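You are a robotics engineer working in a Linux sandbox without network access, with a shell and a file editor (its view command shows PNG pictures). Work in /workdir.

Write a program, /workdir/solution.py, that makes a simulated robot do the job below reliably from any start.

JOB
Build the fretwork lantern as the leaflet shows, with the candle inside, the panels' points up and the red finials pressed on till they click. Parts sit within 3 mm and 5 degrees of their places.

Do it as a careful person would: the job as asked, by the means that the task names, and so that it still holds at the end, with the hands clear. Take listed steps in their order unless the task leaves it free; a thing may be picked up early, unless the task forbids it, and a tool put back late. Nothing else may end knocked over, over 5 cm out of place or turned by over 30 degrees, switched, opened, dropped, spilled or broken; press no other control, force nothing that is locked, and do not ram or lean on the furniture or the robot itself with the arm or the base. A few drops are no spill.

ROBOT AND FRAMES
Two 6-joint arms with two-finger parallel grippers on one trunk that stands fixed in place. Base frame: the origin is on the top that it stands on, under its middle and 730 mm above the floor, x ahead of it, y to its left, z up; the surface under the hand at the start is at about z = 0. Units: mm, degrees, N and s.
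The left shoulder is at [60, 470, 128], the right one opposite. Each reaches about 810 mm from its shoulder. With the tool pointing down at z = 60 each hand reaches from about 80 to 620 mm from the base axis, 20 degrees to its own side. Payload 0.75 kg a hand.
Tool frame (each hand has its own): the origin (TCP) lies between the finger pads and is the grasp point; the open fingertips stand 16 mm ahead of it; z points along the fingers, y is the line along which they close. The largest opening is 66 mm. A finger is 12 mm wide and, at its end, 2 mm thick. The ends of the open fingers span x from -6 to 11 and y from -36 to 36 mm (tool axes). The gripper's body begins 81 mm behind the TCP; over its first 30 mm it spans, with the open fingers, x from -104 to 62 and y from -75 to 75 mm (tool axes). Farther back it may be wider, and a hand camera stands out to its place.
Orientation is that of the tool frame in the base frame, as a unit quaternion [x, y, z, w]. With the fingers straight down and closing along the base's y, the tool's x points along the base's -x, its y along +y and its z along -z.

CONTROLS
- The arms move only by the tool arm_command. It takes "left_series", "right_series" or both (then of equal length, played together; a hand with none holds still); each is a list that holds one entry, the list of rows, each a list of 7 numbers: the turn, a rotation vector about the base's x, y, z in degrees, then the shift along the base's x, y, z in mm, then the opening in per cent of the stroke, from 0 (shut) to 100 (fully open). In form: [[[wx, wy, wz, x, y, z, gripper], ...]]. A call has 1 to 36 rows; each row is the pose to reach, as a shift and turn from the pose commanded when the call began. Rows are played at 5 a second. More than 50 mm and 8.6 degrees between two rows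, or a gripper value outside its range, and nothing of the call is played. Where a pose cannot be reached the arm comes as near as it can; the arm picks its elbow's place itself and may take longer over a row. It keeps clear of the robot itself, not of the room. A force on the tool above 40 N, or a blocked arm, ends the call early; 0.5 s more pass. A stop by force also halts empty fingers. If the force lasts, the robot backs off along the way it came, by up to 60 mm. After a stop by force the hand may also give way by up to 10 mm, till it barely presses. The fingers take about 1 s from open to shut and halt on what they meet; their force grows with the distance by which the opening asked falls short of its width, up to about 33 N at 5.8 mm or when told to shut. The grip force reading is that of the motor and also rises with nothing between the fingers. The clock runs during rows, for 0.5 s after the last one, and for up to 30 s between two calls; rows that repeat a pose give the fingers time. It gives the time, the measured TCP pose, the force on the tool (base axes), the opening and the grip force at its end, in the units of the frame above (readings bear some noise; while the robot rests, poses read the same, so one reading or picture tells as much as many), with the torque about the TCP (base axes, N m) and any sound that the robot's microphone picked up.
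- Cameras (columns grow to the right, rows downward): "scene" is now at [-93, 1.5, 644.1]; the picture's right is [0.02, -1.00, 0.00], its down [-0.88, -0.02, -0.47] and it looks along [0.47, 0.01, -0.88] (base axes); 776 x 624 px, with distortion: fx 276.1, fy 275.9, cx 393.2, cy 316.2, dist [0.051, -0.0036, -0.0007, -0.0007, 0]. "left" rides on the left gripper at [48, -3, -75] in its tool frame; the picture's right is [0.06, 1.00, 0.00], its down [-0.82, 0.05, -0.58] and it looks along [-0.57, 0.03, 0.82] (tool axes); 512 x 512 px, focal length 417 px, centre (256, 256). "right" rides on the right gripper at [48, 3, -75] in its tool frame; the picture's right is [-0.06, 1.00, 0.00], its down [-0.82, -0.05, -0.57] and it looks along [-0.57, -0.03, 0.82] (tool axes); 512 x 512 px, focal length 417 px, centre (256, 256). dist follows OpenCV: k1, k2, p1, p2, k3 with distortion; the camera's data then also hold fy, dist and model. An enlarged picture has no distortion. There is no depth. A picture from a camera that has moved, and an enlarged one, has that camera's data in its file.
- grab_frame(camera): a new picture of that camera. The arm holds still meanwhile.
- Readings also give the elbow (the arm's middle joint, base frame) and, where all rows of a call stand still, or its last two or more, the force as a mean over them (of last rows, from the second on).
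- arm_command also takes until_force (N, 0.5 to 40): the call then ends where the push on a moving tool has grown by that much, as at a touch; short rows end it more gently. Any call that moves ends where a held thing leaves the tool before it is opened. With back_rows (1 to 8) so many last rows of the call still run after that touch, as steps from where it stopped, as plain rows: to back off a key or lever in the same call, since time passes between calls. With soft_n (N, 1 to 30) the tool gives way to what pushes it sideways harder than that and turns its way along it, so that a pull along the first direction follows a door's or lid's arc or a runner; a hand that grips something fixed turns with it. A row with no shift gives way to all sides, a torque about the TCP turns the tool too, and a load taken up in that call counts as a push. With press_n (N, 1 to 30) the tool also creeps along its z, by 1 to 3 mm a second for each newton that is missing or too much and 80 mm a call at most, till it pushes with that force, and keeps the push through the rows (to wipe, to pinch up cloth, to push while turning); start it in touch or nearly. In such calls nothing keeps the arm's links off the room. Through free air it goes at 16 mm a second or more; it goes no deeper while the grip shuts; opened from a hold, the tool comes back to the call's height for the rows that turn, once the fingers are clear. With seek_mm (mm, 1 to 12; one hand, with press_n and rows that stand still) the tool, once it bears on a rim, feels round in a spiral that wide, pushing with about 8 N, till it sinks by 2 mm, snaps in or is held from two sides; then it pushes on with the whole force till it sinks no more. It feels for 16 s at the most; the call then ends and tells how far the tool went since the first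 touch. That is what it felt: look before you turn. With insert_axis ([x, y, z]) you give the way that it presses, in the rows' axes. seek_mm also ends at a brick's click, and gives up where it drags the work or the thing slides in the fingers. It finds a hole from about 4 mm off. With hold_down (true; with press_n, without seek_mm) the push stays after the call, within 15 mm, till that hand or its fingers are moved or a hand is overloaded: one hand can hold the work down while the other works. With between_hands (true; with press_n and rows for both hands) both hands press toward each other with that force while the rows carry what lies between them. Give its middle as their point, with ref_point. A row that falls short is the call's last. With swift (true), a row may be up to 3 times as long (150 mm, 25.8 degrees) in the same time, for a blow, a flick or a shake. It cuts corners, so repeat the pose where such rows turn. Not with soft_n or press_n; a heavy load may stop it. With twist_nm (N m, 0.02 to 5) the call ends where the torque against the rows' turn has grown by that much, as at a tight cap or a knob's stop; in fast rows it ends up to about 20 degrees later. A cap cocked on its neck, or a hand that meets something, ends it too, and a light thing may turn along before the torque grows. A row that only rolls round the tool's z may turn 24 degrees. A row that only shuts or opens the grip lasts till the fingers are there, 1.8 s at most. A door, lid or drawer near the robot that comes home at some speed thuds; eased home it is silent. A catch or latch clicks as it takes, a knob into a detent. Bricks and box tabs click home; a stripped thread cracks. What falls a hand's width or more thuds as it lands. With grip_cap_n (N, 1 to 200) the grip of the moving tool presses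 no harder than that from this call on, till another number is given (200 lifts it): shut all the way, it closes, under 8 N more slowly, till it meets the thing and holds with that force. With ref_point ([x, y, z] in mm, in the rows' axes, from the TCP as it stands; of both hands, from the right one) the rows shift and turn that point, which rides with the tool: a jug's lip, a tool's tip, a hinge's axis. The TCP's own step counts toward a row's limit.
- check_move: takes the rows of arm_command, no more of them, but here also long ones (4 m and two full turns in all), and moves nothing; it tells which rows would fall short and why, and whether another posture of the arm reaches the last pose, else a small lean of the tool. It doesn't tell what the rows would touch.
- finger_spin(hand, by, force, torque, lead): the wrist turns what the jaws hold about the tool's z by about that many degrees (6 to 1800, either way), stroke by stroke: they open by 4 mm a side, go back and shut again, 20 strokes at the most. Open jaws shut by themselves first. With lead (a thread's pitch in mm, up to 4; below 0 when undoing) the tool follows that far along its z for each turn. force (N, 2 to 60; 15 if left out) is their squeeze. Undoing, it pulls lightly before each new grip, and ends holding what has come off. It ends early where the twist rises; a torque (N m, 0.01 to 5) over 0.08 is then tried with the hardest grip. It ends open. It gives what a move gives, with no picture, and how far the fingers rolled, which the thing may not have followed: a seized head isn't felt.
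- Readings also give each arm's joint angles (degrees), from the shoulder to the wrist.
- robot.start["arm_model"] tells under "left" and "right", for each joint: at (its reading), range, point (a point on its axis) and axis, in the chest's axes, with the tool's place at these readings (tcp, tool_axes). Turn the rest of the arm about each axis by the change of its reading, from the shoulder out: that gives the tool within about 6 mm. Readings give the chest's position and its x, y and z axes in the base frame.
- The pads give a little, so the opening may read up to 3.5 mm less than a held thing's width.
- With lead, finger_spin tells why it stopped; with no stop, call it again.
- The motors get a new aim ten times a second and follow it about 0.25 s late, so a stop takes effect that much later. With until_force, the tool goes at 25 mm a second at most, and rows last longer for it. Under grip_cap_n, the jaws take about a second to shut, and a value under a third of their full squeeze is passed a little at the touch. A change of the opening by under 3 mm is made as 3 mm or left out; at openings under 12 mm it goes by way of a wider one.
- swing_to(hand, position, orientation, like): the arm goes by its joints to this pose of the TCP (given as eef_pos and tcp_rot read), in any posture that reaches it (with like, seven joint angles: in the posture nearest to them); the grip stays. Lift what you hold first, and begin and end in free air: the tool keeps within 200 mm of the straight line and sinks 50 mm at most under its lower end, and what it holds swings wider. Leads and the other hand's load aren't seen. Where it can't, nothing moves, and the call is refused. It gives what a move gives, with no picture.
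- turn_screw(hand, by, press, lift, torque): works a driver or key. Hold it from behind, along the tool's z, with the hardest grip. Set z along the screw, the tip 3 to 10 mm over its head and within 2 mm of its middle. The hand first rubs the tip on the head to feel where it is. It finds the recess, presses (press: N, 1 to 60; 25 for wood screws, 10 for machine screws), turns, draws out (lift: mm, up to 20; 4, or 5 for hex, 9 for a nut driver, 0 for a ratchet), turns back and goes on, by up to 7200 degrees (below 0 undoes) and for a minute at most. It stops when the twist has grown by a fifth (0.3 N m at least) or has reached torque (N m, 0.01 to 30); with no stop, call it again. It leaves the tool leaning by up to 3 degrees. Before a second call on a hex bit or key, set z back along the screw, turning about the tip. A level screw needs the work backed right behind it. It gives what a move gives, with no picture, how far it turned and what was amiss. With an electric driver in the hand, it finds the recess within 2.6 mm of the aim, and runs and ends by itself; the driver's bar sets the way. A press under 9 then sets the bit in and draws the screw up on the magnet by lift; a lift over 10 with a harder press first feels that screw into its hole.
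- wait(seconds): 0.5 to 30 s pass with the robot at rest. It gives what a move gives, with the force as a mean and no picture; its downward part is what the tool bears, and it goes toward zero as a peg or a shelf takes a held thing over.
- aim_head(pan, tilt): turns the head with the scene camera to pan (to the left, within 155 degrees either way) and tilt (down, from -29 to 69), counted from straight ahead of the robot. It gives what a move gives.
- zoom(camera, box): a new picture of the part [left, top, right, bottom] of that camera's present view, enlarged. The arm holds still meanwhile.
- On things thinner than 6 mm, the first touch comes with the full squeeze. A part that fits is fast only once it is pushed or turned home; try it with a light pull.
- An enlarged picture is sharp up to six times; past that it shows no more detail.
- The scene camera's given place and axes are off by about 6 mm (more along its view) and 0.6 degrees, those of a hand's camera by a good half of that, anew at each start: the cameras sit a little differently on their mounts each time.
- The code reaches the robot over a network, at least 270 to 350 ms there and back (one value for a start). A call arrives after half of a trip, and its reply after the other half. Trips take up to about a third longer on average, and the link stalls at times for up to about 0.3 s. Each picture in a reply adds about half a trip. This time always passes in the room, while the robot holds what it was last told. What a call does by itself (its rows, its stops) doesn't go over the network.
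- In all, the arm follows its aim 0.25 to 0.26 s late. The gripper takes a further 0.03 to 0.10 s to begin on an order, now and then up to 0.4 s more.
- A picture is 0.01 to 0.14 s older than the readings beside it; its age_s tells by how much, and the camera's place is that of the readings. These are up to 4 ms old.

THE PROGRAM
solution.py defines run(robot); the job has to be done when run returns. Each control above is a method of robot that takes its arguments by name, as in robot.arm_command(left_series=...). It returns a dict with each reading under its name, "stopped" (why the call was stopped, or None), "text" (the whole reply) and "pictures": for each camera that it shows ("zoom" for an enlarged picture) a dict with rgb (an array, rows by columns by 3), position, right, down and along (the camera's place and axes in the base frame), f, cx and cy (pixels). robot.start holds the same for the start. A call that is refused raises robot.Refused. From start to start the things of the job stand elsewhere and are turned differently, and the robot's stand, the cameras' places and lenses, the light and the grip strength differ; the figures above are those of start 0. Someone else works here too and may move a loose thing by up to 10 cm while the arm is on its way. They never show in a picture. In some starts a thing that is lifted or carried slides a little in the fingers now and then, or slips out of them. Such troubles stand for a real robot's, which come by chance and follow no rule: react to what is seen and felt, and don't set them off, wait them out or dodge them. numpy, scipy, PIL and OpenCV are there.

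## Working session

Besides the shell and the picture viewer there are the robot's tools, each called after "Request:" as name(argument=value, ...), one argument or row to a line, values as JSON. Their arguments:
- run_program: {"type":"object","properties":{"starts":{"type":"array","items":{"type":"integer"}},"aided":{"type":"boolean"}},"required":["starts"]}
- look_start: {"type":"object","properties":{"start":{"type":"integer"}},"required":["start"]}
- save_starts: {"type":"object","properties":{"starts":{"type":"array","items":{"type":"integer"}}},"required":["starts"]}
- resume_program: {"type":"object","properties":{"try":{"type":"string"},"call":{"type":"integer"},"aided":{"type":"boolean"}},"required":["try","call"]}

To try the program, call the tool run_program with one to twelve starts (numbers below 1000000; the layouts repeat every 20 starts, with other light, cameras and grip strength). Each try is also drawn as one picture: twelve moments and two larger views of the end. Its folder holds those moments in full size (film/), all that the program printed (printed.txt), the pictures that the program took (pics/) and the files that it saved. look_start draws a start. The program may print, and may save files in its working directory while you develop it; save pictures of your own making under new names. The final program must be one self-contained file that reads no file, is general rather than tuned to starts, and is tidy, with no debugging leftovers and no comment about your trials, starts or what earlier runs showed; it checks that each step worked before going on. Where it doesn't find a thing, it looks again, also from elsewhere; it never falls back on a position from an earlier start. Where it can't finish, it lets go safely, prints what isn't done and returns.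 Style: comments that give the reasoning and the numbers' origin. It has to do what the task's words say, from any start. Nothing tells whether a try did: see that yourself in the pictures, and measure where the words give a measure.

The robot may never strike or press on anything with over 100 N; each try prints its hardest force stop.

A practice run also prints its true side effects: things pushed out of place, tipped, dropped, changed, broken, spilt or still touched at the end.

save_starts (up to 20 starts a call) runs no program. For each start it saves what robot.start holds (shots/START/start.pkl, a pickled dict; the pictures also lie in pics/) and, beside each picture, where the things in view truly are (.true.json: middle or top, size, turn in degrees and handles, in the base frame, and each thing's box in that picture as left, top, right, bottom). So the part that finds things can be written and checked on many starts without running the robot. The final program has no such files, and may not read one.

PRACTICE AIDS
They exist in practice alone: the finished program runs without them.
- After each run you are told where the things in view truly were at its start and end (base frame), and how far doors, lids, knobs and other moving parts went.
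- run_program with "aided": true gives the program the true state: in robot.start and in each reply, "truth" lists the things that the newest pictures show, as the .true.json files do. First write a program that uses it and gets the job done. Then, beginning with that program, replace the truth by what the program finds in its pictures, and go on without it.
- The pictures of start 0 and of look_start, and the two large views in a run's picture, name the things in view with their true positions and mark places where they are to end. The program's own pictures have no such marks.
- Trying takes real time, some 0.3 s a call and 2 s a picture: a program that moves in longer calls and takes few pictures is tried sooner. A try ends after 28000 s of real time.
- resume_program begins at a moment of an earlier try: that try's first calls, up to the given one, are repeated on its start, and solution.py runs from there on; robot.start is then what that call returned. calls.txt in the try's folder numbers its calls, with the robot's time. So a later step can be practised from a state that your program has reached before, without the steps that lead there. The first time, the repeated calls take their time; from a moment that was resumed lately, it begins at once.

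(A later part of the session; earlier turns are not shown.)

```bash
cd /workdir && cat src/i_cell.py
```

```text
# ----------------------------------------------------------------------------
# The work table: what stands on it, and the moves that every step is made of.
# ----------------------------------------------------------------------------
class Table:
    def __init__(self, robot):
        self.robot = robot
        self.arms = [Arm(robot, "left"), Arm(robot, "right")]
        self.calibration = Calibration(self.arms)
        self.things, self.lost, self.leaflet, self.racks = [], [], [], []
        self.foot = None
        self.lookout = None         # the arm whose camera watches the other one work, if any
        robot.aim_head(pan=0, tilt=62)          # from here on the head stays still, so that it can be calibrated
        self.head = View(robot.grab_frame(camera="scene")["pictures"]["scene"])

    # -- what is where --
    def solids(self, but=()):
        """All that stands on the table."""
        but = [*but, *(arm.load for arm in self.arms)]
        parts = [s for thing in self.things if thing not in but for s in thing.solids()]
        return STAND + self.leaflet + self.racks + parts

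    def loose(self, kind=None):
        return [thing for thing in self.things if kind in (None, thing.kind) and thing.seat is None]

    def built(self, kind=None):
        return [thing for thing in self.things if kind in (None, thing.kind) and thing.seat is not None]

    def lacking(self, kind):
        return kind.count - sum(thing.kind is kind for thing in self.things)

    @property
    def busy(self):
        """The arm that holds something, if any."""
        return next((arm for arm in self.arms if arm.load), None)

    def forget(self, thing):
        self.things.remove(thing)
        self.lost.append(thing)
        if thing is self.foot:
            self.foot = None

    def lantern(self, parts):
        """The foot and these parts as one shape."""
        shape = FOOT.shape
        for part in parts:
            shape = shape.joined(part.kind.shape, part.seat)
        return shape

    def put(self, thing, pose):
        thing.pose = pose
        if thing is self.foot:
            for part in self.built():
                part.pose = pose @ part.seat

    def fit(self, views, thing, guesses, sigma, tries=700):
        """The best fit of a thing from any of these guesses, with everything else hiding it."""
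        others = self.solids(but=[thing])
        others += [s for arm in self.arms if arm.load not in (None, thing) for s in arm.load.solids()]
        fits = [fit_pose(views, thing.kind.shape, guess, sigma, others, tries) for guess in guesses]
        return max(fits, key=lambda fit: fit.merit)

    # -- the head's view --
    def head_shot(self, point):
        """The sharpest picture that the head can give of what is round a point."""
        view = enlarged(self.robot, "scene", self.head, point, 6)
        view.pose, view.screens = self.head.pose, [s for arm in self.arms for s in arm.solids()]
        return view

    def find(self, view, kind, count, anywhere, but=None):
        """Poses and rests of up to count further parts in a picture: as the kit is laid out, or however they are."""
        known = [thing for thing in self.things if thing not in (but, *(arm.load for arm in self.arms))]
        floors = []
        if anywhere and (kind.round or kind is POST):       # their colour shows against the foot and the roof
            floors = self.racks + [s for thing in known if thing.kind in (FOOT, ROOF) for s in thing.solids()]
        search = Search(view, self.leaflet + [s for thing in known for s in thing.solids()], floors)
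        racked = [thing.pose for thing in self.loose(kind) if thing.rest.rack and thing in known]
        return search.find(kind, count, kind.rests + kind.leanings if anywhere else kind.rests[:1], racked)

    def search(self, view, anywhere):
        """Looks in a picture for the parts that are lacking."""
        for kind in (POST, PANEL, FOOT, ROOF, COWL, CUP, CANDLE, FINIAL):       # the tall ones hide the others
            for pose, rest in self.find(view, kind, self.lacking(kind), anywhere) if self.lacking(kind) else []:
                thing = Thing(kind, pose, rest, sure=not anywhere or bool(rest.rack))
                thing.tried = [way for old in self.lost if old.kind is kind and apart(old.pose, pose) < 15
                               for way in old.tried]
                self.things.append(thing)
                self.racks += [(rest.rack, upright(pose))] if rest.rack else []
                log('   found', kind.name, (kind.rests + kind.leanings).index(rest), brief(pose))  # dev
        self.foot = next(iter(self.loose(FOOT)), None)

    def overview(self):
        self.use(self.busy)
        view = overview(self.robot)
        view.pose, view.screens = self.head.pose, [s for arm in self.arms for s in arm.solids() + arm.load_solids()]
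        return view

    def survey(self):
        """Finds the leaflet and the kit as it is laid out, with its racks."""
        view = self.overview()
        self.things, self.racks = [self.foot] if self.foot else [], []
        self.leaflet = find_leaflet(view)
        self.search(view, anywhere=False)

    def locate(self):
        """Makes sure that everything is where it was, and looks for what isn't."""
        view = self.overview()
        if not self.follow_lantern(view):
            self.use(None)          # a hand and what it holds may hide it
            view = self.overview()
            if not self.follow_lantern(view):
                if self.built():
                    raise Trouble("the lantern is not to be seen")
                self.forget(self.foot)
        for thing in self.loose():
            if thing is not self.foot and thing not in [arm.load for arm in self.arms]:
                fit = self.fit([view], thing, [thing.pose], np.multiply(thing.rest.sigma, (0.7, 0.7, 0.3, 1, 1, 0.4)))
                if fit.support < 0.55 and fit.count > 15:
                    log('   gone', thing.kind.name, brief(thing.pose), fit.support, fit.count)  # dev
                    self.forget(thing)
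                elif fit.support > 0.7 and apart(fit.pose, thing.pose) > 3:
                    thing.pose = fit.pose
        self.search(view, anywhere=True)

    def follow_lantern(self, view):
        """Finds the lantern again, though it may have been moved by 10 cm and turned. Returns False if it can't."""
        if self.foot is None or self.foot in [arm.load for arm in self.arms]:
            return True
        parts, here = self.built(), self.foot.pose
        shape, others = self.lantern(parts), self.solids(but=[self.foot] + parts)
        fit = fit_pose([view], shape, here, [3, 3, 0.3, 0.1, 0.1, 2], others)
        if fit.support < 0.65:
            search = Search(view, [])
            likeness = [(kind, search.likeness(kind)) for kind in {FOOT} | {part.kind for part in parts}]
            core = {kind: np.vstack([apply(part.seat, kind.core) for part in parts if part.kind is kind] or [kind.core])
                    for kind, _ in likeness}
            guesses = [nudged(here, [x, y, 0, 0, 0, a]) for x in range(-120, 121, 8) for y in range(-120, 121, 8)
                       for a in range(-40, 45, 10)]
            guesses.sort(key=lambda T: -sum(sample(image, view.project(apply(T, core[kind]))).sum()
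                                            for kind, image in likeness))
            fit = max((fit_pose([view], shape, T, [5, 5, 0.3, 0.1, 0.1, 5], [], tries=700) for T in guesses[:12]),
                      key=lambda fit: fit.merit)
        log('   lantern', round(fit.support, 2), fit.count, difference(fit.pose, here))  # dev
        if fit.support < 0.55 or fit.count < 60:
            return False
        if apart(fit.pose, here) > 2 or abs(difference(fit.pose, here)[5]) > 1:
            self.put(self.foot, upright(shifted(fit.pose, -fit.pose[2, 3] * UP)))
        return True

    def needed(self, kind):
        """The loose parts of a kind, of which there must be one."""
        if not self.loose(kind):
            self.hunt(kind)
        if not self.loose(kind):
            raise Trouble(f"no {kind.name} is to be seen")
        return self.loose(kind)

    def hunt_all(self):
        for kind in KIT:
            if self.lacking(kind):
                self.hunt(kind)

    def hunt(self, kind):
        """Looks for a lacking part with the hands' cameras, first where the head can't see.
        An arm that isn't calibrated sees things up to 30 mm off, and would take known ones for new."""
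        points = table_grid(25.0).reshape(-1, 3) + 10 * UP
        points = points[(points[:, 0] < 520) & (np.abs(points[:, 1]) < 420)]
        solids, wanted = self.solids(), self.lacking(kind)
        worth = 1.0 + 12 * hidden(self.head.eye, points, solids + [s for arm in self.arms for s in arm.solids()], 8.0)
        for arm, _ in itertools.product(self.ready or self.arms, range(4)):
            if self.lacking(kind) < wanted:
                return
            self.use(arm)
            room, best = self.room(arm), None
            for q in arm.viewpoints(points, 330, 450)[:80]:
                view = arm.view_at(q)
                seen = view.shows(points, 25) & (view.project(points)[:, 1] < 300) & (lengths(points - view.eye) < 550)
                seen[seen] = ~hidden(view.eye, points[seen], solids, 5.0)
                if (best is None or worth @ seen > worth @ best[1]) and room.at(q, 45.0) >= 45.0:
                    best = (q, seen)
            if best:
                self.go(arm, best[0], Arm.STROKE)
                worth[best[1]] *= 0.1
                self.search(arm.look(), anywhere=True)

    # -- moves --
    def room(self, arm, also=()):
        others = [s for other in self.arms if other is not arm for s in other.solids() + other.load_solids()]
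        opening = max(arm.opening, arm.asked)
        return Room(arm, [*self.solids(), *others, *also], opening, arm.load and arm.load.kind, arm.hold)

    def go(self, arm, q, opening=None):
        if q is None:
            raise Trouble(f"the {arm.name} arm can't reach that far")
        arm.fix_aim()
        arm.asked = arm.asked if opening is None else opening
        arm.follow(self.room(arm).route(q))

    def use(self, arm):
        """Parks every other arm beside its own base, where it is out of the way and of the head's view."""
        self.lookout = None
        for other in self.arms:
            q = other.joints_for(frame([250, -430 * other.side, 260], pointing(0)))
            if other is not arm and np.abs(q - other.q).max() > 8:
                self.go(other, q)

    # -- calibration --
    def calibrate(self, arm):
        """Looks at the foot from one posture after another, each the most telling, till none tells much."""
        cal, misses = self.calibration, 0
        for _ in range(10):
            room, solids = self.room(arm), self.solids(but=[self.foot])
            marks = apply(cal.foot, [(*c, FOOT_TOP) for c in CORNERS + square(62)])
            choice = [q for q in arm.viewpoints([apply(cal.foot, FOOT_TOP * UP)], 230, 360)[:70]
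                      if hidden(arm.camera_at(q)[:3, 3], marks, solids, 3.0).sum() < 2 and room.at(q, 45.0) >= 45.0]
            q = max(choice[:35], key=lambda q: cal.worth(arm, q) - np.abs(q - arm.q).max() / 150, default=None)
            if q is None or cal.worth(arm, q) < 1.0:
                return
            self.use(arm)
            self.go(arm, q)
            misses = 0 if cal.observe(arm, arm.look(), solids) else misses + 1
            if misses > 1:
                raise Trouble("the foot isn't where it was")
            self.put(self.foot, cal.foot)

    def calibrate_all(self):
        """First the arms; then the head's camera, good to 6 mm and 0.6 degrees, is made to agree with them."""
        vague = not self.calibration.sights
        self.calibration.new_place(upright(shifted(self.foot.pose, -self.foot.pose[2, 3] * UP)), 8 if vague else 3, 1.5)
        for arm in sorted(self.arms, key=lambda arm: apart(arm.tool, self.foot.pose)):
            self.calibrate(arm)
        self.use(None)
        view = self.head_shot(self.foot.pose[:3, 3])
        spread = spread_about(frame(view.eye), self.foot.pose, [5, 5, 7, 0.5, 0.5, 0.5]) * (1.0 if vague else 0.16)
        fit = fit_pose([view], FOOT.shape, self.foot.pose, spread, self.solids(but=[self.foot]), tries=5000)
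        if fit.support < 0.65:
            raise Trouble("the foot isn't where it was")
        self.head.correct(self.foot.pose @ inv(fit.pose))
        log('calibrated', brief(self.foot.pose), difference(fit.pose, self.foot.pose), [sum(s[0] is arm for s in self.calibration.sights) for arm in self.arms], *[arm.errors for arm in self.arms])  # dev

    @property
    def ready(self):
        """The arms that have seen enough of the foot to be trusted."""
        return [arm for arm in self.arms if sum(sight[0] is arm for sight in self.calibration.sights) >= 3]

    # -- taking and leaving --
    def face(self, post, views):
        """Gives a post the quarter turn that puts its grooves where the pictures show them; its edges can hardly tell.
        A groove is darker than the wood on either side, or the table shows through it: its contrast is 0.25 or more,
        and that of a plain face 0.18 at the most. Returns whether the post had to be turned."""
        middles = np.array([(x, 0, POST_BODY) for x in (-6.3, -7.5, -8.7)] + [(-10, 0, z) for z in (30, 50, 70, 90)])
        marks = (middles[:, None] + [(0, 0, 0), (0, -6, 0), (0, 6, 0)]).reshape(-1, 3)
        normals = np.where(middles[:, 2:] == POST_BODY, UP, (-1, 0, 0))
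        poses, grooved = [post.pose @ frame(R=rot_z(a)) for a in QUARTERS], np.zeros(4)
        screens = self.solids(but=[post]) + post.solids()[:1]       # the last is its pin
        for view, (k, T) in itertools.product(views, enumerate(poses)):
            points = apply(T, marks)
            clear = view.shows(points) & ~hidden(view.eye, points, screens + view.screens, 0.8)
            facing = (unit(view.eye - points[::3]) * (normals @ T[:3, :3].T)).sum(axis=1) > 0.25
            seen = facing & clear.reshape(-1, 3).all(axis=1)
            colours = view.colours(view.project(points).reshape(-1, 3, 2))
            looks = np.dstack([np.log(colours.sum(axis=2) + 10), 3 * warmth(colours)])
            contrast = lengths(looks[:, 1:] - looks[:, :1]).min(axis=1)
            grooved[k] += np.median(contrast[seen]) - 0.22 if seen.any() else 0
        best = np.argmax(grooved + np.roll(grooved, -1) + (0.05, 0, 0, 0))
        log('   grooves', grooved, 'TURNED' if best else '')  # dev
        post.pose = poses[best]
        return best > 0

    def see(self, thing, view):
        """Puts a thing's pose right from a hand's picture, in which it may also turn up elsewhere or upset."""
        kind, before = thing.kind, thing.pose
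        guesses = [before @ frame(R=rot_z(a)) for a in (QUARTERS if kind is POST else [0])]
        fit = self.fit([view], thing, guesses, [*thing.rest.sigma[:5], min(thing.rest.sigma[5], 3)], 2500)
        log('   seen', round(fit.support, 2), difference(fit.pose, before))  # dev
        found = [(fit.pose, thing.rest)] if fit.support > 0.7 else []
        if not (found and thing.sure):
            found = self.find(view, kind, 1, anywhere=True, but=thing) + found
            if found: log('   refound', kind.name, len(found), (kind.rests + kind.leanings).index(found[0][1]), brief(found[0][0]))  # dev
        if not found:
            self.forget(thing)
            raise Trouble(f"the {kind.name} isn't where it was")
        (thing.pose, thing.rest), thing.sure = found[0], True
        if kind is POST:
            self.face(thing, [view])
        if apart(thing.pose, before) > 15:
            thing.tried = []

    def examine(self, thing):
        """Takes a hand's camera to a thing: from afar it can't be told how a fallen part lies."""
        core, solids = apply(thing.pose, thing.kind.core), self.solids(but=[thing])
        for arm in sorted(self.ready, key=lambda arm: norm(arm.shoulder - core[0])):
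            room, near = self.room(arm), 150 + 2 * thing.kind.radius
            choice = [q for q in arm.viewpoints([core.mean(axis=0)], near, near + 90)[:80]
                      if not hidden(arm.camera_at(q)[:3, 3], core, solids, 2.0).any() and room.at(q, 30.0) >= 30.0]
            if choice:
                self.use(arm)
                self.go(arm, min(choice, key=lambda q: strain(arm, arm.tool_at(q), 0)), Arm.STROKE)
                return self.see(thing, arm.look())

    def reconcile(self, views, thing, guess, spread):
        """A hand's camera that sees little of the lantern is placed only roughly by it. The held part, which the
        other cameras see too, places it better. Returns whether the first view has been put right that way."""
        if views[0].slack is None or len(views) == 1:
            return False
        slack, views[0].slack = np.pad(views[0].slack, (0, 3)), None
        own = self.fit(views[:1], thing, [guess], spread)
        rest = self.fit(views[1:], thing, [own.pose], own.covariance + slack)
        if min(own.support, rest.support) < 0.8:
            return False
        shift = slack @ np.linalg.solve(own.covariance + slack, difference(rest.pose, own.pose))
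        views[0].correct(frame(shift[:3]))
        log('      reconciled', shift[:3], round(own.support, 2), round(rest.support, 2))  # dev
        return True

    def see_load(self, arm, views, sigma):
        """Finds how the hand holds its part. The first picture is the hand's own.
        A part may slide down and swing between the pads, but it can hardly move across them."""
        thing, tool = arm.load, views[0].tool
        guess, pad = tool @ arm.hold, tool @ frame(PAD)
        firm = spread_about(pad, guess, [sigma] * 4 + [1.5, sigma])
        fit = self.fit(views, thing, [guess], firm)
        if fit.support < 0.8 and self.reconcile(views, thing, guess, firm):
            return self.see_load(arm, views, sigma)
        for enough, slides, swings, spread in ((0.92, (0, 5, 10), [0], [2.5, 0.6, 2.5, 1.2, 2.5, 0.8]),
                                               (0.7, (0, 10, 20), range(-45, 46, 15), [4, 1, 4, 2, 5, 1.5])):
            if fit.support < enough:
                guesses = [shifted(pad @ frame(R=rot_y(swing)) @ inv(pad) @ guess, -slide * UP)
                           for slide in slides for swing in swings]
                other = self.fit(views, thing, guesses, spread_about(pad, guess, spread), 7500 // len(guesses))
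                fit = other if other.merit > fit.merit + 0.15 * fit.count else fit
        if fit.support < 0.65 and len(views) > 1:       # the cameras disagree: go by the nearer ones
            return self.see_load(arm, views[:-1], sigma)
        if fit.support < 0.6:
            raise Trouble(f"the {thing.kind.name} isn't in the fingers as it should be")
        if norm(difference(fit.pose @ inv(guess) @ pad, pad)[:3]) > 2.5 or norm(difference(fit.pose, guess)[3:]) > 4: log('   SLID', round(fit.support, 2), difference(fit.pose @ inv(guess) @ pad, pad))  # dev
        thing.pose, arm.hold = fit.pose, inv(tool) @ fit.pose

    def vantage(self, arm, T):
        """The nearest posture back along the fingers from T at which the hand has 12 mm to spare."""
        room = self.room(arm)
        for back, up in itertools.product(np.arange(BACK_OFF, 140, 10), (0, 15)):
            q = arm.joints_for(shifted(T, up * UP - back * T[:3, 2]))
            if q is not None and room.at(q, 12.0) >= 12.0:
                return q
        return arm.joints_for(shifted(T, -BACK_OFF * T[:3, 2]))

    def take(self, plan, lift):
        """Looks at the thing from close by, grips it and lifts it.
        Returns False, with the thing's pose put right, if that isn't what the plan counted on."""
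        arm, thing, kind = plan.arm, plan.thing, plan.thing.kind
        before, turn = thing.pose, plan.turn
        self.use(arm)
        thing.tried.append((arm, plan.grasp))
        self.go(arm, self.vantage(arm, before @ turn @ plan.grasp), kind.opening)
        self.see(thing, arm.look())
        if apart(thing.pose, before) > 5 or norm(difference(thing.pose, before)[3:]) > 8:
            del thing.tried[-1:]
            return False
        T = thing.pose @ turn @ plan.grasp
        arm.slide(shifted(T, -25 * T[:3, 2]), pace=8)
        arm.slide(T, pace=6)
        if norm(difference(arm.tool, T)[:3]) > 8:
            raise Trouble(f"the fingers can't get round the {kind.name}")
        arm.settle(T, PAD, within=1.0, tries=4)
        hold = inv(arm.tool) @ thing.pose @ turn
        hold[1, 3] = inv(plan.grasp)[1, 3]          # the fingers centre what they close on
        arm.grip(0.0)
        if not max(kind.width - 4.5, 1.2) < arm.opening < kind.width + 1.5:        # the pads give by up to 3.5 mm
            raise Trouble(f"the fingers didn't close on the {kind.name}")
        arm.load, arm.hold, thing.home = thing, hold, thing.pose @ turn
        thing.seat, thing.place, thing.done = None, None, False
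        if arm.by_mast:
            arm.draw_back(BACK_OFF)
        else:
            arm.slide(shifted(arm.tool, lift * UP), pace=4, free=False)
        self.see_load(arm, [arm.look()], 1.5)
        log('   hold', difference(arm.hold, inv(plan.grasp)), arm.opening)  # dev
        return True

    def leave(self, arm):
        """Opens the fingers and draws them back. The thing is taken to stay where the hand had it."""
        thing = arm.load
        thing.pose, arm.load, arm.hold = arm.carried, None, None
        arm.grip(thing.kind.opening)
        arm.draw_back(BACK_OFF)

    def set_down(self, arm, goal):
        """Puts the held thing on the table, and looks how it stays there."""
        thing = arm.load
        self.go(arm, arm.joints_for(shifted(goal, 12 * UP) @ inv(arm.hold)))
        for push in (2.0, 5.0, 8.0):
            self.see_load(arm, [arm.look()], 0.5)
            arm.slide(shifted(goal, -push * UP) @ inv(arm.hold), pace=3, free=False)
            short = arm.carried[2, 3] - goal[2, 3]
            if short < 2 or arm.pressure > 6:
                break
        if short > 8:           # far from the foot, an arm's heights are off by up to 5 mm
            raise Trouble(f"something lies where the {thing.kind.name} was to go")
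        self.leave(arm)
        thing.rest, thing.tried = thing.kind.standing or thing.rest, []
        thing.sure = tilt_of(goal) < 1 and thing.rest is thing.kind.standing
        thing.pose = upright(thing.pose) if thing.sure else thing.pose
        self.see(thing, arm.look())
```

```bash
cd /workdir && cat src/j_job.py
```

```text
# ----------------------------------------------------------------------------
# The job.
# ----------------------------------------------------------------------------
class Job(Table):
    GUIDES = {CANDLE: CUP, PANEL: POST, ROOF: POST, FINIAL: ROOF, COWL: ROOF}       # what each kind goes into
    RELAY = 4.0         # the price of setting a part down and taking it anew
    ELBOW_ROOM = 135.0  # loose parts nearer to the lantern's axis can't be taken once it stands
    RAKE = 150.0        # the length of a stroke that draws a part into reach
    SPARE = np.array([3.5, 2, 14, 4, 4, 6])     # degrees at each joint's end that leave some 10 mm of reach

    def __init__(self, robot):
        super().__init__(robot)
        self.site, self.placed = None, False

    # -- where to build --
    @staticmethod
    def rise(kind):
        """How far above its seat a part is clear of the lantern."""
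        return kind.entry + (PIN if kind is PANEL else 0) + 10

    def lift(self, thing):
        if self.built() and apart(thing.pose, self.foot.pose) < FOOT.radius and thing.pose[2, 3] > 12:
            return self.rise(thing.kind)
        return 28 if thing.rest.rack else 12

    @staticmethod
    def gaps(points, solids):
        """The room round each of these points."""
        flat = points.reshape(-1, 3)
        return np.min([solid.distance(apply(inv(T), flat)) for solid, T in solids], axis=0).reshape(points.shape[:-1])

    def best_site(self, sites, price, margin):
        """Adds to each site's price that of bringing every part to its seat there. Returns the least, and its site."""
        for kind in (PANEL, POST, ROOF, FINIAL, COWL, CUP):
            sources = [handling(self.arms, kind, [thing.pose], self.lift(thing))[0] for thing in self.loose(kind)]
            for seat in kind.seats if sources else []:
                there = handling(self.arms, kind, sites @ seat, self.rise(kind), margin)
                relayed = there.min(axis=1) + (self.RELAY / 2 if kind.standing else np.inf)
                direct = [(there + here - here.min()).min(axis=1) if np.isfinite(here.min()) else relayed
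                          for here in sources]
                price = price + np.minimum(direct, relayed).mean(axis=0) * (1.0 if kind.standing is None else 0.5)
            sites, price = (k[np.argsort(price)[:300]] for k in (sites, price))
        return price[0], sites[0]

    def choose_site(self):
        """The place for the foot at which the arms can best bring every part to its seat.
        A new place should have reach to spare, since the foot lands a few millimetres off."""
        sites = np.array([self.foot.pose] + [frame([x, y, 0], rot_z(a)) for x in range(130, 350, 10)
                                             for y in range(-150, 200, 10) for a in range(0, 90, 10)])
        small = [thing for thing in self.loose() if thing.kind.round]
        rim = np.array([(x, y, 10, 1) for x, y in itertools.product(range(-64, 65, 16), repeat=2)
                        if max(abs(x), abs(y)) == 64 or x == y == 0])
        room = self.gaps((rim @ sites.transpose(0, 2, 1))[..., :3], self.solids(but=small + [self.foot])).min(axis=1)
        room[0] = 30.0
        sites, price = sites[room > 6], np.maximum(25 - room[room > 6], 0) / 10
        for thing in small:
            price += self.RELAY / 2 * np.array([self.in_the_way(thing, site) for site in sites])
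        # The head should see every panel's face, not its edge.
        sight = np.degrees(np.arctan2(*(sites[:, :2, 3] - self.head.eye[:2]).T[::-1]))
        price += np.maximum(25 - np.abs(wrap([yaw_of(site) for site in sites] - sight, 90)), 0) / 10
        options = [self.best_site(sites[:1], price[:1], 3.0), self.best_site(sites, price + self.RELAY / 2, self.SPARE),
                   self.best_site(sites, price + 3 * self.RELAY, 2.0)]
        self.site = min(options, key=lambda option: option[0])[1]
        log('site', brief(self.site), [round(float(o[0]), 1) for o in options], 'foot', brief(self.foot.pose))  # dev

    def in_the_way(self, thing, site):
        if thing.kind in (CUP, CANDLE):         # these are taken while the foot is still bare
            return np.abs(apply(inv(site), thing.pose[:3, 3])[:2]).max() < 64 + thing.kind.radius + 14
        return apart(thing.pose, site) < self.ELBOW_ROOM + thing.kind.radius

    # -- bringing parts --
    def plan(self, thing, goals, rise, holds=None, tight=False):
        return make_plan(self.ready, self.solids(but=[thing]), thing, self.lift(thing), goals, rise, holds, tight)

    def free_spots(self, thing):
        """Poses in which a thing can stand out of the lantern's way, each with a price for being cramped or far."""
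        kind, site = thing.kind, self.foot.pose if self.built() else self.site
        spots = np.array([frame([x, y, 0], rot_z(a)) for x in range(110, 440, 20) for y in range(-340, 341, 20)
                          for a in ([0] if kind.round else [0, 30, 60])])
        room = self.gaps(spots[:, :3, 3] + 10 * UP, self.solids(but=[thing])) - kind.radius
        far = lengths(spots[:, :3, 3] - site[:3, 3]) > self.ELBOW_ROOM + kind.radius + 10
        free = (room > 15) & (far | (thing is self.foot))
        spots = spots[free]
        return spots, np.maximum(50 - room[free], 0) / 15 + lengths(spots[:, :3, 3] - thing.pose[:3, 3]) / 400

    def onward(self, kind, poses, goals, rise):
        """The price of bringing a part from each of these poses to one of goals."""
        return (handling(self.arms, kind, poses, 12) + handling(self.arms, kind, goals, rise).min(axis=0)).min(axis=1)

    def plan_relay(self, thing, goals, rise):
        """A plan that stands a thing on a free spot from which it can be brought to one of goals,
        at the cost of both moves."""
        kind = thing.kind
        if kind.standing is None:
            return None
        spots, price = self.free_spots(thing)
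        there = handling(self.ready, kind, spots, 12)
        price += (there + handling(self.ready, kind, [thing.pose], self.lift(thing))).min(axis=1)
        price += self.onward(kind, spots, goals, rise)
        best = None
        for k in np.argsort(price)[:5]:
            first = np.isfinite(price[k]) and self.plan(thing, [spots[k]], 12)
            stood = Thing(kind, spots[k], kind.standing)
            second = first and make_plan(self.arms, self.solids(but=[thing]), stood, 12, goals, rise)
            if second:
                first.cost += second.cost + self.RELAY
                best = first if best is None or first.cost < best.cost else best
        return best

    def tipped_poses(self, thing, goals, rise, tilts):
        """For each tilt, a thing's poses in every direction at 15 roomy spots from which it can be brought on."""
        kind, spots = thing.kind, []
        free, price = self.free_spots(thing)
        price += self.onward(kind, free, goals, rise)
        price += np.maximum(90 - self.gaps(free[:, :3, 3] + 10 * UP, self.solids(but=[thing])), 0) / 20
        for k in np.argsort(price):
            if len(spots) < 15 and all(apart(free[k], spot) > 50 for spot in spots):
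                spots.append(free[k])
        return [np.array([spot @ frame(R=rot_z(yaw)) @ T @ frame(R=rot_z(roll)) for spot in spots for yaw in TWELFTHS
                          for roll in (QUARTERS if kind is POST else [0])]) for T in map(kind.tipped, tilts)]

    def plan_righting(self, thing, goals, rise, tight):
        """For a thing that has tumbled: a plan to let go of it so nearly upright that it stands, or else lying so
        that the next grasp can bring it to one of goals or stand it up. One grasp turns it by 100 degrees at most."""
        kind, holds = thing.kind, thing.kind.holds + steep_holds(thing.kind)
        tilts = [*filter(kind.rights_itself, (0, 15, 30, 45)), tilt_of(kind.rests[1].pose)]
        *standing, lying = self.tipped_poses(thing, goals, rise, tilts)
        best = next(filter(None, (self.plan(thing, poses, 12, holds, tight) for poses in standing)), None)
        if best or not self.plan(thing, lying, 12, holds, tight):
            return best
        for pose in lying[np.argsort(self.onward(kind, lying, goals, rise))]:
            first, laid = self.plan(thing, [pose], 12, holds, tight), Thing(kind, pose, thing.rest)
            second = first and (self.plan(laid, goals, rise) or self.plan(laid, standing[-1], 12, holds))
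            if second:
                first.cost += second.cost
                best = first if best is None or first.cost < best.cost else best
                if best.cost < 2 * self.RELAY:
                    break
        return best

    def fetch(self, things, goals, rise, holds=None):
        """Takes one of the things in a grasp that serves for one of goals, by way of a free spot if need be."""
        for thing in things:
            if not thing.sure:
                self.examine(thing)
        for _ in range(7):
            direct = list(filter(None, (self.plan(thing, goals, rise, holds) for thing in things)))
            plans = direct.copy()
            if all(plan.cost > 2 * self.RELAY for plan in direct):
                plans += filter(None, (self.plan_relay(thing, goals, rise) for thing in things))
            if not plans:
                plans += filter(None, (self.plan_righting(t, goals, rise, tight=False) for t in things if t.tumbled))
            if not plans:
                plans = direct = list(filter(None, (self.plan(t, goals, rise, holds, tight=True) for t in things)))
            if not plans:
                plans = list(filter(None, (self.plan_righting(t, goals, rise, tight=True) for t in things if t.tumbled)))
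            if not plans:
                raise Trouble(f"neither arm can bring the {things[0].kind.name} to its place")
            plan = min(plans, key=lambda p: p.cost)
            log(plan.thing.kind.name, 'direct' if plan in direct else 'RELAY', plan.arm.name, round(plan.cost, 1), 'lean', round(180 - tilt_of(plan.grasp)), brief(plan.thing.pose @ plan.turn), brief(plan.goal))  # dev
            if self.take(plan, self.lift(plan.thing)):
                if plan in direct:
                    return plan.arm
                self.set_down(plan.arm, plan.goal)
        raise Trouble(f"the {things[0].kind.name} can't be got hold of")

    def station(self, arm, goals, rise):
        """Of the held part's poses at goals, the best one for the way that it is held now."""
        kind = arm.load.kind
        goal = best_station(Room(arm, self.solids(), kind.opening), kind, goals, inv(arm.hold), rise, tight=True)[1]
        if goal is None:
            raise Trouble(f"the {kind.name} can't be put in its place as it is held")
        return goal

    def is_shut_in(self, thing):
        """Whether the lantern, once it stands, will keep the hands from a part that they must lean over it to take."""
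        solids = self.solids(but=[self.foot] + [other for other in self.loose() if other.kind.round])
        tower = [(box((-72, 72), (-72, 72), (0, EAVES + 45)), self.site)]
        plans = [make_plan(self.arms, solids + more, thing, 12, [thing.pose], 12) for more in ([], tower)]
        return plans[0] and (plans[1] is None or plans[1].cost > plans[0].cost + 2 * self.RELAY)

    def clear_site(self):
        for _ in range(12):
            things = (t for t in self.loose() if t.kind.round and (
                self.in_the_way(t, self.site) or t.kind in (FINIAL, COWL) and self.is_shut_in(t)))
            plan = next(filter(None, (self.plan_relay(t, shifted(self.site @ t.kind.seats, t.kind.proud * UP),
                                                      self.rise(t.kind)) for t in things)), None)
            if plan is None:
                return
            log(plan.thing.kind.name, 'ASIDE', plan.arm.name, round(plan.cost, 1), 'lean', round(180 - tilt_of(plan.grasp)), brief(plan.thing.pose @ plan.turn), brief(plan.goal))  # dev
            if self.take(plan, self.lift(plan.thing)):
                self.set_down(plan.arm, plan.goal)

    def on_site(self, within):
        """Whether the foot is within so many millimetres, and as many degrees, of its site."""
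        turn = wrap(yaw_of(self.foot.pose) - yaw_of(self.site), 90)
        return apart(self.foot.pose, self.site) < within and abs(turn) < within and tilt_of(self.foot.pose) < 4

    def place_foot(self):
        """Clears the site and brings the foot there; and again if it stands badly once the arms are calibrated
        on it, or if someone moves it while it is bare."""
        self.needed(FOOT)
        if self.built() or self.placed and self.on_site(8):
            return
        if self.busy and self.busy.load is not self.foot:
            self.put_back(self.busy)
        for _ in range(3):
            if not self.busy:
                self.clear_site()
            if self.busy or not self.on_site(3):
                arm = self.busy or self.fetch([self.foot], [self.site], 12)
                self.set_down(arm, self.station(arm, [self.site], 12))
            self.calibrate_all()
            self.hunt_all()
            self.choose_site()
            if self.on_site(3):
                break
        self.site = self.foot.pose
        self.clear_site()
        self.placed = True

    # -- putting parts in --
    def guides(self, kind, place):
        return [g for g in self.built(self.GUIDES.get(kind, FOOT)) if apart(g.place, place) < 70]

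    def post_lookout(self, arm, kind, place):
        """Brings the other hand's camera to where it sees the held part from the side. The hand's own camera
        looks along the pads, and can hardly tell how a part has swung between them."""
        other = next((other for other in self.ready if other is not arm), None)
        if other is None or self.lookout:
            return
        mouth = shifted(self.foot.pose @ place, (kind.entry + 2) * UP)
        marks, across = apply(mouth, np.vstack([kind.tips, kind.core])), arm.tool[:3, 1]
        weights = np.r_[np.full(len(kind.tips), 1 / len(kind.tips)), np.full(len(kind.core), 1 / len(kind.core))]
        screens = self.solids() + arm.solids(arm.readings(shifted(arm.tool, (mouth - arm.carried)[:3, 3])))
        room = self.room(other, also=arm.solids(arm.readings(shifted(arm.tool, -self.rise(kind) * UP))))

        def price(q):
            eye = other.camera_at(q)[:3, 3]
            return (strain(other, other.tool_at(q), 0) / 4 - 2 * abs(unit(mouth[:3, 3] - eye) @ across)
                    + weights @ hidden(eye, marks, screens, 0.0))

        choice = other.viewpoints([mouth[:3, 3] - 0.5 * kind.entry * UP], 280, 440)[:200]
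        choice = [q for q in sorted(choice, key=price)[:40] if np.isfinite(price(q)) and room.at(q, 50.0) >= 50.0]
        if choice:
            q = min(choice, key=lambda q: price(q) + weights @ hidden(self.head.eye, marks, other.solids(q), 5.0) / 2)
            log('   lookout', round(price(q), 2), (other.camera_at(q) - mouth)[:3, 3], len(choice))  # dev
            self.go(other, q)
< truncated lines 251-350 >
...           log('   lower', round(stage), push, difference(arm.carried, goal), arm.reply[arm.name + '_wrist_force'])  # dev
                if arm.carried[2, 3] - goal[2, 3] < near:
                    break
                self.see_load(arm, self.watch(arm, kind, place), 0.5)       # it may only have slid in the fingers
                log('   looked', difference(thing.pose, self.foot.pose @ place)[:3], round(tilt_of(thing.pose), 1))  # dev
                if apart(thing.pose, self.foot.pose @ place) > 4 or tilt_of(thing.pose) > 5:
                    raise Trouble(f"the {kind.name} has caught on something")
                if thing.pose[2, 3] - place[2, 3] < near:
                    break
            else:
                if stage or thing.pose[2, 3] - place[2, 3] > 0.3 * kind.entry:      # else it will drop home by itself
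                    raise Trouble(f"the {kind.name} sticks on its way in")

    def bring(self, kind, place):
        """Fetches a part, lowers it into its place and lets go of it."""
        goals, rise = [shifted(self.foot.pose @ place, kind.proud * UP)], self.rise(kind) - kind.proud
        misfits = [thing for thing in self.loose(kind) if apart(thing.pose, goals[0]) < 15]
        arm = self.busy or self.fetch(misfits or self.needed(kind), goals, rise)
        thing, goal = arm.load, self.station(arm, goals, rise)
        turn = inv(goals[0]) @ goal
        self.go(arm, arm.joints_for(shifted(goal, rise * UP) @ inv(arm.hold)))
        arm.snapped = False
        offset = self.enter(arm, place, turn)
        self.lower(arm, place, shifted(self.foot.pose @ place @ turn, offset))
        thing.place = thing.seat = place
        thing.done = kind is FINIAL and arm.snapped
        self.leave(arm)
        return thing

    def sits(self, thing):
        """Looks whether a part sits in its place: in the hand's and the head's picture together,
        or else in either alone, since the two may disagree by a millimetre."""
        kind, place = thing.kind, thing.place
        views = self.watch(min(self.arms, key=lambda arm: apart(arm.tool, self.foot.pose)), kind, place)
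        middle, sigma = kind.core.mean(axis=0), [1.0, 1.0, 1.0, 0.7, 0.7, 0.1 if kind.round else 1.0]
        for some, enough in ((views, 0.8), (views[1:], 0.7), (views[:1], 0.7)):
            fit = self.fit(some, thing, [shifted(self.foot.pose @ place, kind.proud * UP)], sigma)
            seat = inv(self.foot.pose) @ fit.pose
            log('   left at', round(fit.support, 2), fit.count, difference(seat, place), len(some))  # dev
            if (fit.support > enough and fit.count > 25 and tilt_of(seat) < 4
                    and norm(apply(seat, middle) - apply(place, middle)) < 3.0 + kind.proud):
                thing.pose, thing.seat = fit.pose, seat
                return not (kind is POST and self.face(thing, views))
        return False

    def press_on(self, finial):
        """Presses a finial on with the end of the shut fingers, since it would slide in their grip.
        It clicks at 10 to 20 N."""
        ways = []
        for arm, lean in itertools.product(self.ready, (0, 10, -10, 20, -20, 30, -30)):
            R, point = pointing(0, lean), TIP + (5.5 * np.sign(lean), 0, 0)         # the end's lowest point
            touch = frame(FINIAL_HEIGHT * UP - R @ point, R)
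            room = Room(arm, self.solids(but=[finial]), 0.0)
            price, pose = best_station(room, FINIAL, [upright(finial.pose)], touch, 15)
            if pose is not None:
                ways.append((price + (lean / 10) ** 2 + apart(arm.tool, pose) / 200, arm, point, pose @ touch))
        if not ways:
            raise Trouble("neither arm can press on the finial")
        _, arm, point, T = min(ways, key=lambda way: way[0])
        self.use(arm)
        self.go(arm, arm.joints_for(shifted(T, 15 * UP)), opening=0.0)
        arm.snapped = False
        arm.slide(shifted(T, 5 * UP), pace=4)
        arm.settle(shifted(T, 5 * UP), point, within=1.0, tries=3)
        arm.slide(T, pace=2, free=False)
        for force in range(9, 37, 3):
            arm.bear(arm.readings(T), point, force)
            log('   press', arm.name, force, apply(arm.tool, point) - apply(T, point), difference(arm.tool, T)[3:], arm.reply[arm.name + '_wrist_force'])  # dev
            if arm.snapped or arm.pressure > 27:      # the robot stops at 40 N
                break
        finial.done = arm.snapped
        arm.bear(arm.readings(T), point, 0)
        arm.draw_back(20)
        if not finial.done:
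            raise Trouble("the finial didn't click")

    def install(self, kind, place):
        """Fills a place; tried again, it goes on from where it got to."""
        self.place_foot()
        thing = next((part for part in self.built(kind) if np.allclose(part.place, place)), None)
        thing = thing or self.bring(kind, place)
        if not thing.done and not self.sits(thing):
            self.use(None)          # the hand may have been in the head's way
            if not self.sits(thing):
                view = self.head_shot(thing.pose[:3, 3])
                thing.pose = self.fit([view], thing, [thing.pose], [2, 2, 5, 3, 3, 2], 2500).pose
                thing.seat = thing.place = None
                raise Trouble(f"the {kind.name} doesn't sit in its place")
        if kind is FINIAL and not thing.done:
            self.press_on(thing)
        thing.done = True

    # -- parts out of reach --
    def strays(self):
        """The small parts that neither hand could take, even with nothing else on the table."""
        stood = {thing: Thing(thing.kind, frame([*thing.pose[:2, 3], 0]), thing.kind.standing)
                 for thing in self.loose() if thing.kind.round}
        return [thing for thing, same in stood.items() if not make_plan(self.arms, STAND, same, 12, [same.pose], 12)]

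    def rakes(self, thing):
        """Poses of a post behind a thing, from which a stroke draws it into reach along a free way.
        The post leans over the thing, which keeps that from tipping."""
        kind = thing.kind
        starts = np.array([frame([*thing.pose[:2, 3], 0], rot_z(a)) for a in ALL_ROUND])
        ways = starts[:, None] @ np.array([frame([x, 0, 0]) for x in np.linspace(-50, self.RAKE - 10, 12)])
        free = self.gaps(ways[..., :3, 3] + 10 * UP, self.solids(but=[thing])).min(axis=1) > kind.radius + 10
        price = np.where(free, handling(self.ready, kind, ways[:, -1], 12).min(axis=1), np.inf)
        return [start @ frame([-kind.radius - 20, 0, 4]) @ POST.tipped(tilt) @ frame(R=rot_z(roll))
                for start in starts[price < price.min() + 1.5] for tilt in (35, 45) for roll in QUARTERS]

    def rake(self, thing):
        """Draws a thing nearer with a post, which is held high up to reach the farther."""
        goals = self.rakes(thing)
        if not goals:
            raise Deadlock(f"the {thing.kind.name} can't be drawn into reach")
        arm = self.busy or self.fetch(self.loose(POST) or self.built(POST), goals, 30, reaching((0, 0, 88.0), QUARTERS))
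        goal = self.station(arm, goals, 30)
        way = unit(goal[:3, 2] * (1, 1, 0))
        self.go(arm, arm.joints_for(shifted(goal, 30 * UP) @ inv(arm.hold)))
        self.see_load(arm, [arm.look()], 0.5)
        if self.room(arm).along(shifted(goal, 30 * UP) @ inv(arm.hold), self.RAKE * way, 0.0) < 0:
            raise Trouble(f"there is no room to draw the {thing.kind.name} nearer")
        for move in (0 * way, self.RAKE * way, (self.RAKE - 10) * way + 30 * UP):
            arm.slide(shifted(goal, move) @ inv(arm.hold), pace=4, free=False)
            v = self.head_shot(apply(arm.carried, (0, 0, 0))); f = self.fit([v], arm.load, [arm.carried], [4, 4, 2, 1, 1, 1]); log('   raking', brief(arm.carried), round(tilt_of(arm.carried), 1), round(f.support, 2), difference(f.pose, arm.carried), arm.q)  # dev

    def rake_in(self):
        """Borrows a post from the lantern, draws a part that is out of reach nearer with it, and puts it back."""
        for thing in self.strays()[:1]:
            self.rake(thing)
        for place in self.unfilled(POST):
            self.install(POST, place)
        self.locate()
        for thing in self.strays():
            raise Trouble(f"the {thing.kind.name} is still out of reach")

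    # -- when things go wrong --
    def put_back(self, arm):
        """Stands the held thing on a free spot, or lowers it into the rack that it came from, and lets go."""
        thing, kind = arm.load, arm.load.kind
        if not thing.rest.rack:
            spots, price = self.free_spots(thing)
            goals = spots[np.argsort(price)[:40]] @ kind.tipped(0)
            goal = best_station(Room(arm, self.solids(), kind.opening), kind, goals, inv(arm.hold), 12, tight=True)[1]
            return self.set_down(arm, thing.home if goal is None else goal)
        home = self.station(arm, [thing.home], 28)
        self.go(arm, arm.joints_for(shifted(home, 30 * UP) @ inv(arm.hold)))
        for aside in ((0, 0), (0, 0), (1.5, 0), (-1.5, 0), (0, 1), (0, -1), (3, 0), (-3, 0)):
            self.see_load(arm, [arm.look()], 0.5)
            above = shifted(home @ frame([*aside, 0]), 24 * UP) @ inv(arm.hold)
            arm.settle(above, apply(arm.hold, kind.tips.mean(axis=0)), within=0.7, tries=3)
            arm.slide(shifted(above, -27 * UP), pace=3, free=False)
            if arm.carried[2, 3] - home[2, 3] < 6:
                return self.leave(arm)
            arm.slide(above, pace=4, free=False)
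        raise Trouble(f"the {kind.name} won't go back into its rack")

    def draw_out(self, arm):
        """Lifts the held part clear of the lantern, which it may be pushing aside or tipping.
        If the lantern comes up with it, the part is lowered again and left where it is."""
        kind, start = arm.load.kind, arm.tool
        height = max(kind.seats[0][2, 3] + self.rise(kind) - arm.carried[2, 3], 0)
        if arm.joints_for(shifted(start, height * UP), margin=-1.0) is None:
            return
        if height > self.rise(kind) - kind.entry + 15:
            arm.slide(shifted(start, 15 * UP), pace=2, free=False)
            fit = fit_pose([self.head_shot(self.foot.pose[:3, 3] + EAVES / 2 * UP)], self.lantern(self.built()),
                           self.foot.pose, [6, 6, 4, 3, 3, 3], arm.load_solids(), 6000)
            log('   drawn out', round(fit.support, 2), difference(fit.pose, self.foot.pose))  # dev
            if fit.support > 0.65 and (tilt_of(fit.pose) > 3 or fit.pose[2, 3] > 7):
                arm.slide(start, pace=2, free=False)
                self.leave(arm)
                raise Deadlock(f"the {kind.name} is jammed in the lantern")
        arm.slide(shifted(start, height * UP), pace=3, free=False)

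    def recover(self):
        """Takes stock: what the fingers still hold, and where everything else is."""
        for arm in self.arms:
            arm.relax()
            if arm.load and arm.opening < min(0.4 * arm.load.kind.width, 3.0):
                self.forget(arm.load)
                arm.load = arm.hold = None
            if not arm.load and arm.asked == 0:
                arm.grip(min(arm.opening + 14, Arm.STROKE))
                arm.draw_back(BACK_OFF)
            if arm.by_mast:
                arm.draw_back(BACK_OFF)
            if arm.load and self.built() and apart(arm.carried, self.foot.pose) < FOOT.radius:
                self.draw_out(arm)
        self.locate()

    def insist(self, step, *arguments):
        """Tries a step till it works, twelve times at the most. Returns whether it did.
        A part that has failed twice in one grasp is put back, to be taken anew."""
        for attempt in range(12):
            try:
                if attempt:
                    self.recover()
                if self.busy and attempt % 2 == 0:
                    self.put_back(self.busy)
                step(*arguments)
                checkpoint(self, step.__name__ + str(len(self.built())))  # dev
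                return True
            except (Trouble, self.robot.Refused, ValueError) as trouble:    # the last from a fit with nothing to go on
                print(f"Trouble: {trouble}.")
                log('TROUBLE', trouble if isinstance(trouble, Trouble) else __import__('traceback').format_exc())  # dev
                if isinstance(trouble, Deadlock):
                    break
        return False

    # -- the whole of it --
    def find_foot(self):
        self.survey()
        self.needed(FOOT)
        self.calibrate_all()

    def find_kit(self):
        self.survey()
        self.hunt_all()
        self.choose_site()

    def unfilled(self, kind):
        filled = [part.place for part in self.built(kind) if part.done]
        return [place for place in kind.seats if not any(np.allclose(place, other) for other in filled)]

    def fill(self, *kinds):
        return all(self.insist(self.install, kind, place) for kind in kinds for place in self.unfilled(kind))

    def build(self):
        for step in (self.find_foot, self.find_kit, self.place_foot):
            if step.__name__ in self.__dict__.setdefault('steps', []): continue  # dev
            self.steps.append(step.__name__)  # dev
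            if not self.insist(step):
                return
        if self.fill(CUP, CANDLE, POST):
            if self.strays():       # once the panels are in, no post can be borrowed
                self.insist(self.rake_in)
            self.fill(POST, PANEL, ROOF, FINIAL, COWL)

    def lay_down(self, arm):
        """Lowers the held thing as it hangs, at a free spot if there is a way to one, and lets go once it bears."""
        spots, price = self.free_spots(arm.load)
        hanging = frame(R=arm.carried[:3, :3])
        hanging[2, 3] = -apply(hanging, arm.load.kind.cloud)[:, 2].min()
        with contextlib.suppress(Trouble):
            goal = self.station(arm, spots[np.argsort(price)[:60]] @ hanging, 12)
            self.go(arm, arm.joints_for(shifted(goal, 12 * UP) @ inv(arm.hold)))
        start = arm.tool
        for down in np.arange(arm.carried[2, 3] - hanging[2, 3] + 2, 0, -8)[::-1]:
            arm.slide(shifted(start, -down * UP), pace=3, free=False)
            if start[2, 3] - arm.tool[2, 3] < down - 6:
                break
        self.leave(arm)

    def finish(self):
        """Empties the hands, in the gentlest way that works, and takes them clear."""
        for step in (lambda arm: self.recover(), self.put_back, self.lay_down, self.use):
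            try:
                if self.busy or step == self.use:
                    step(self.busy)
            except Trouble as trouble:
                print(f"Trouble: {trouble}.")
        left = [f"{kind.name} ({len(self.unfilled(kind))})" for kind in KIT[1:] if self.unfilled(kind)]
        print("Not yet built in: " + ", ".join(left) if left else "The lantern is built.")


def run(robot):
    job = Job(robot)
    try:
        job.build()
    finally:
        job.finish()
```

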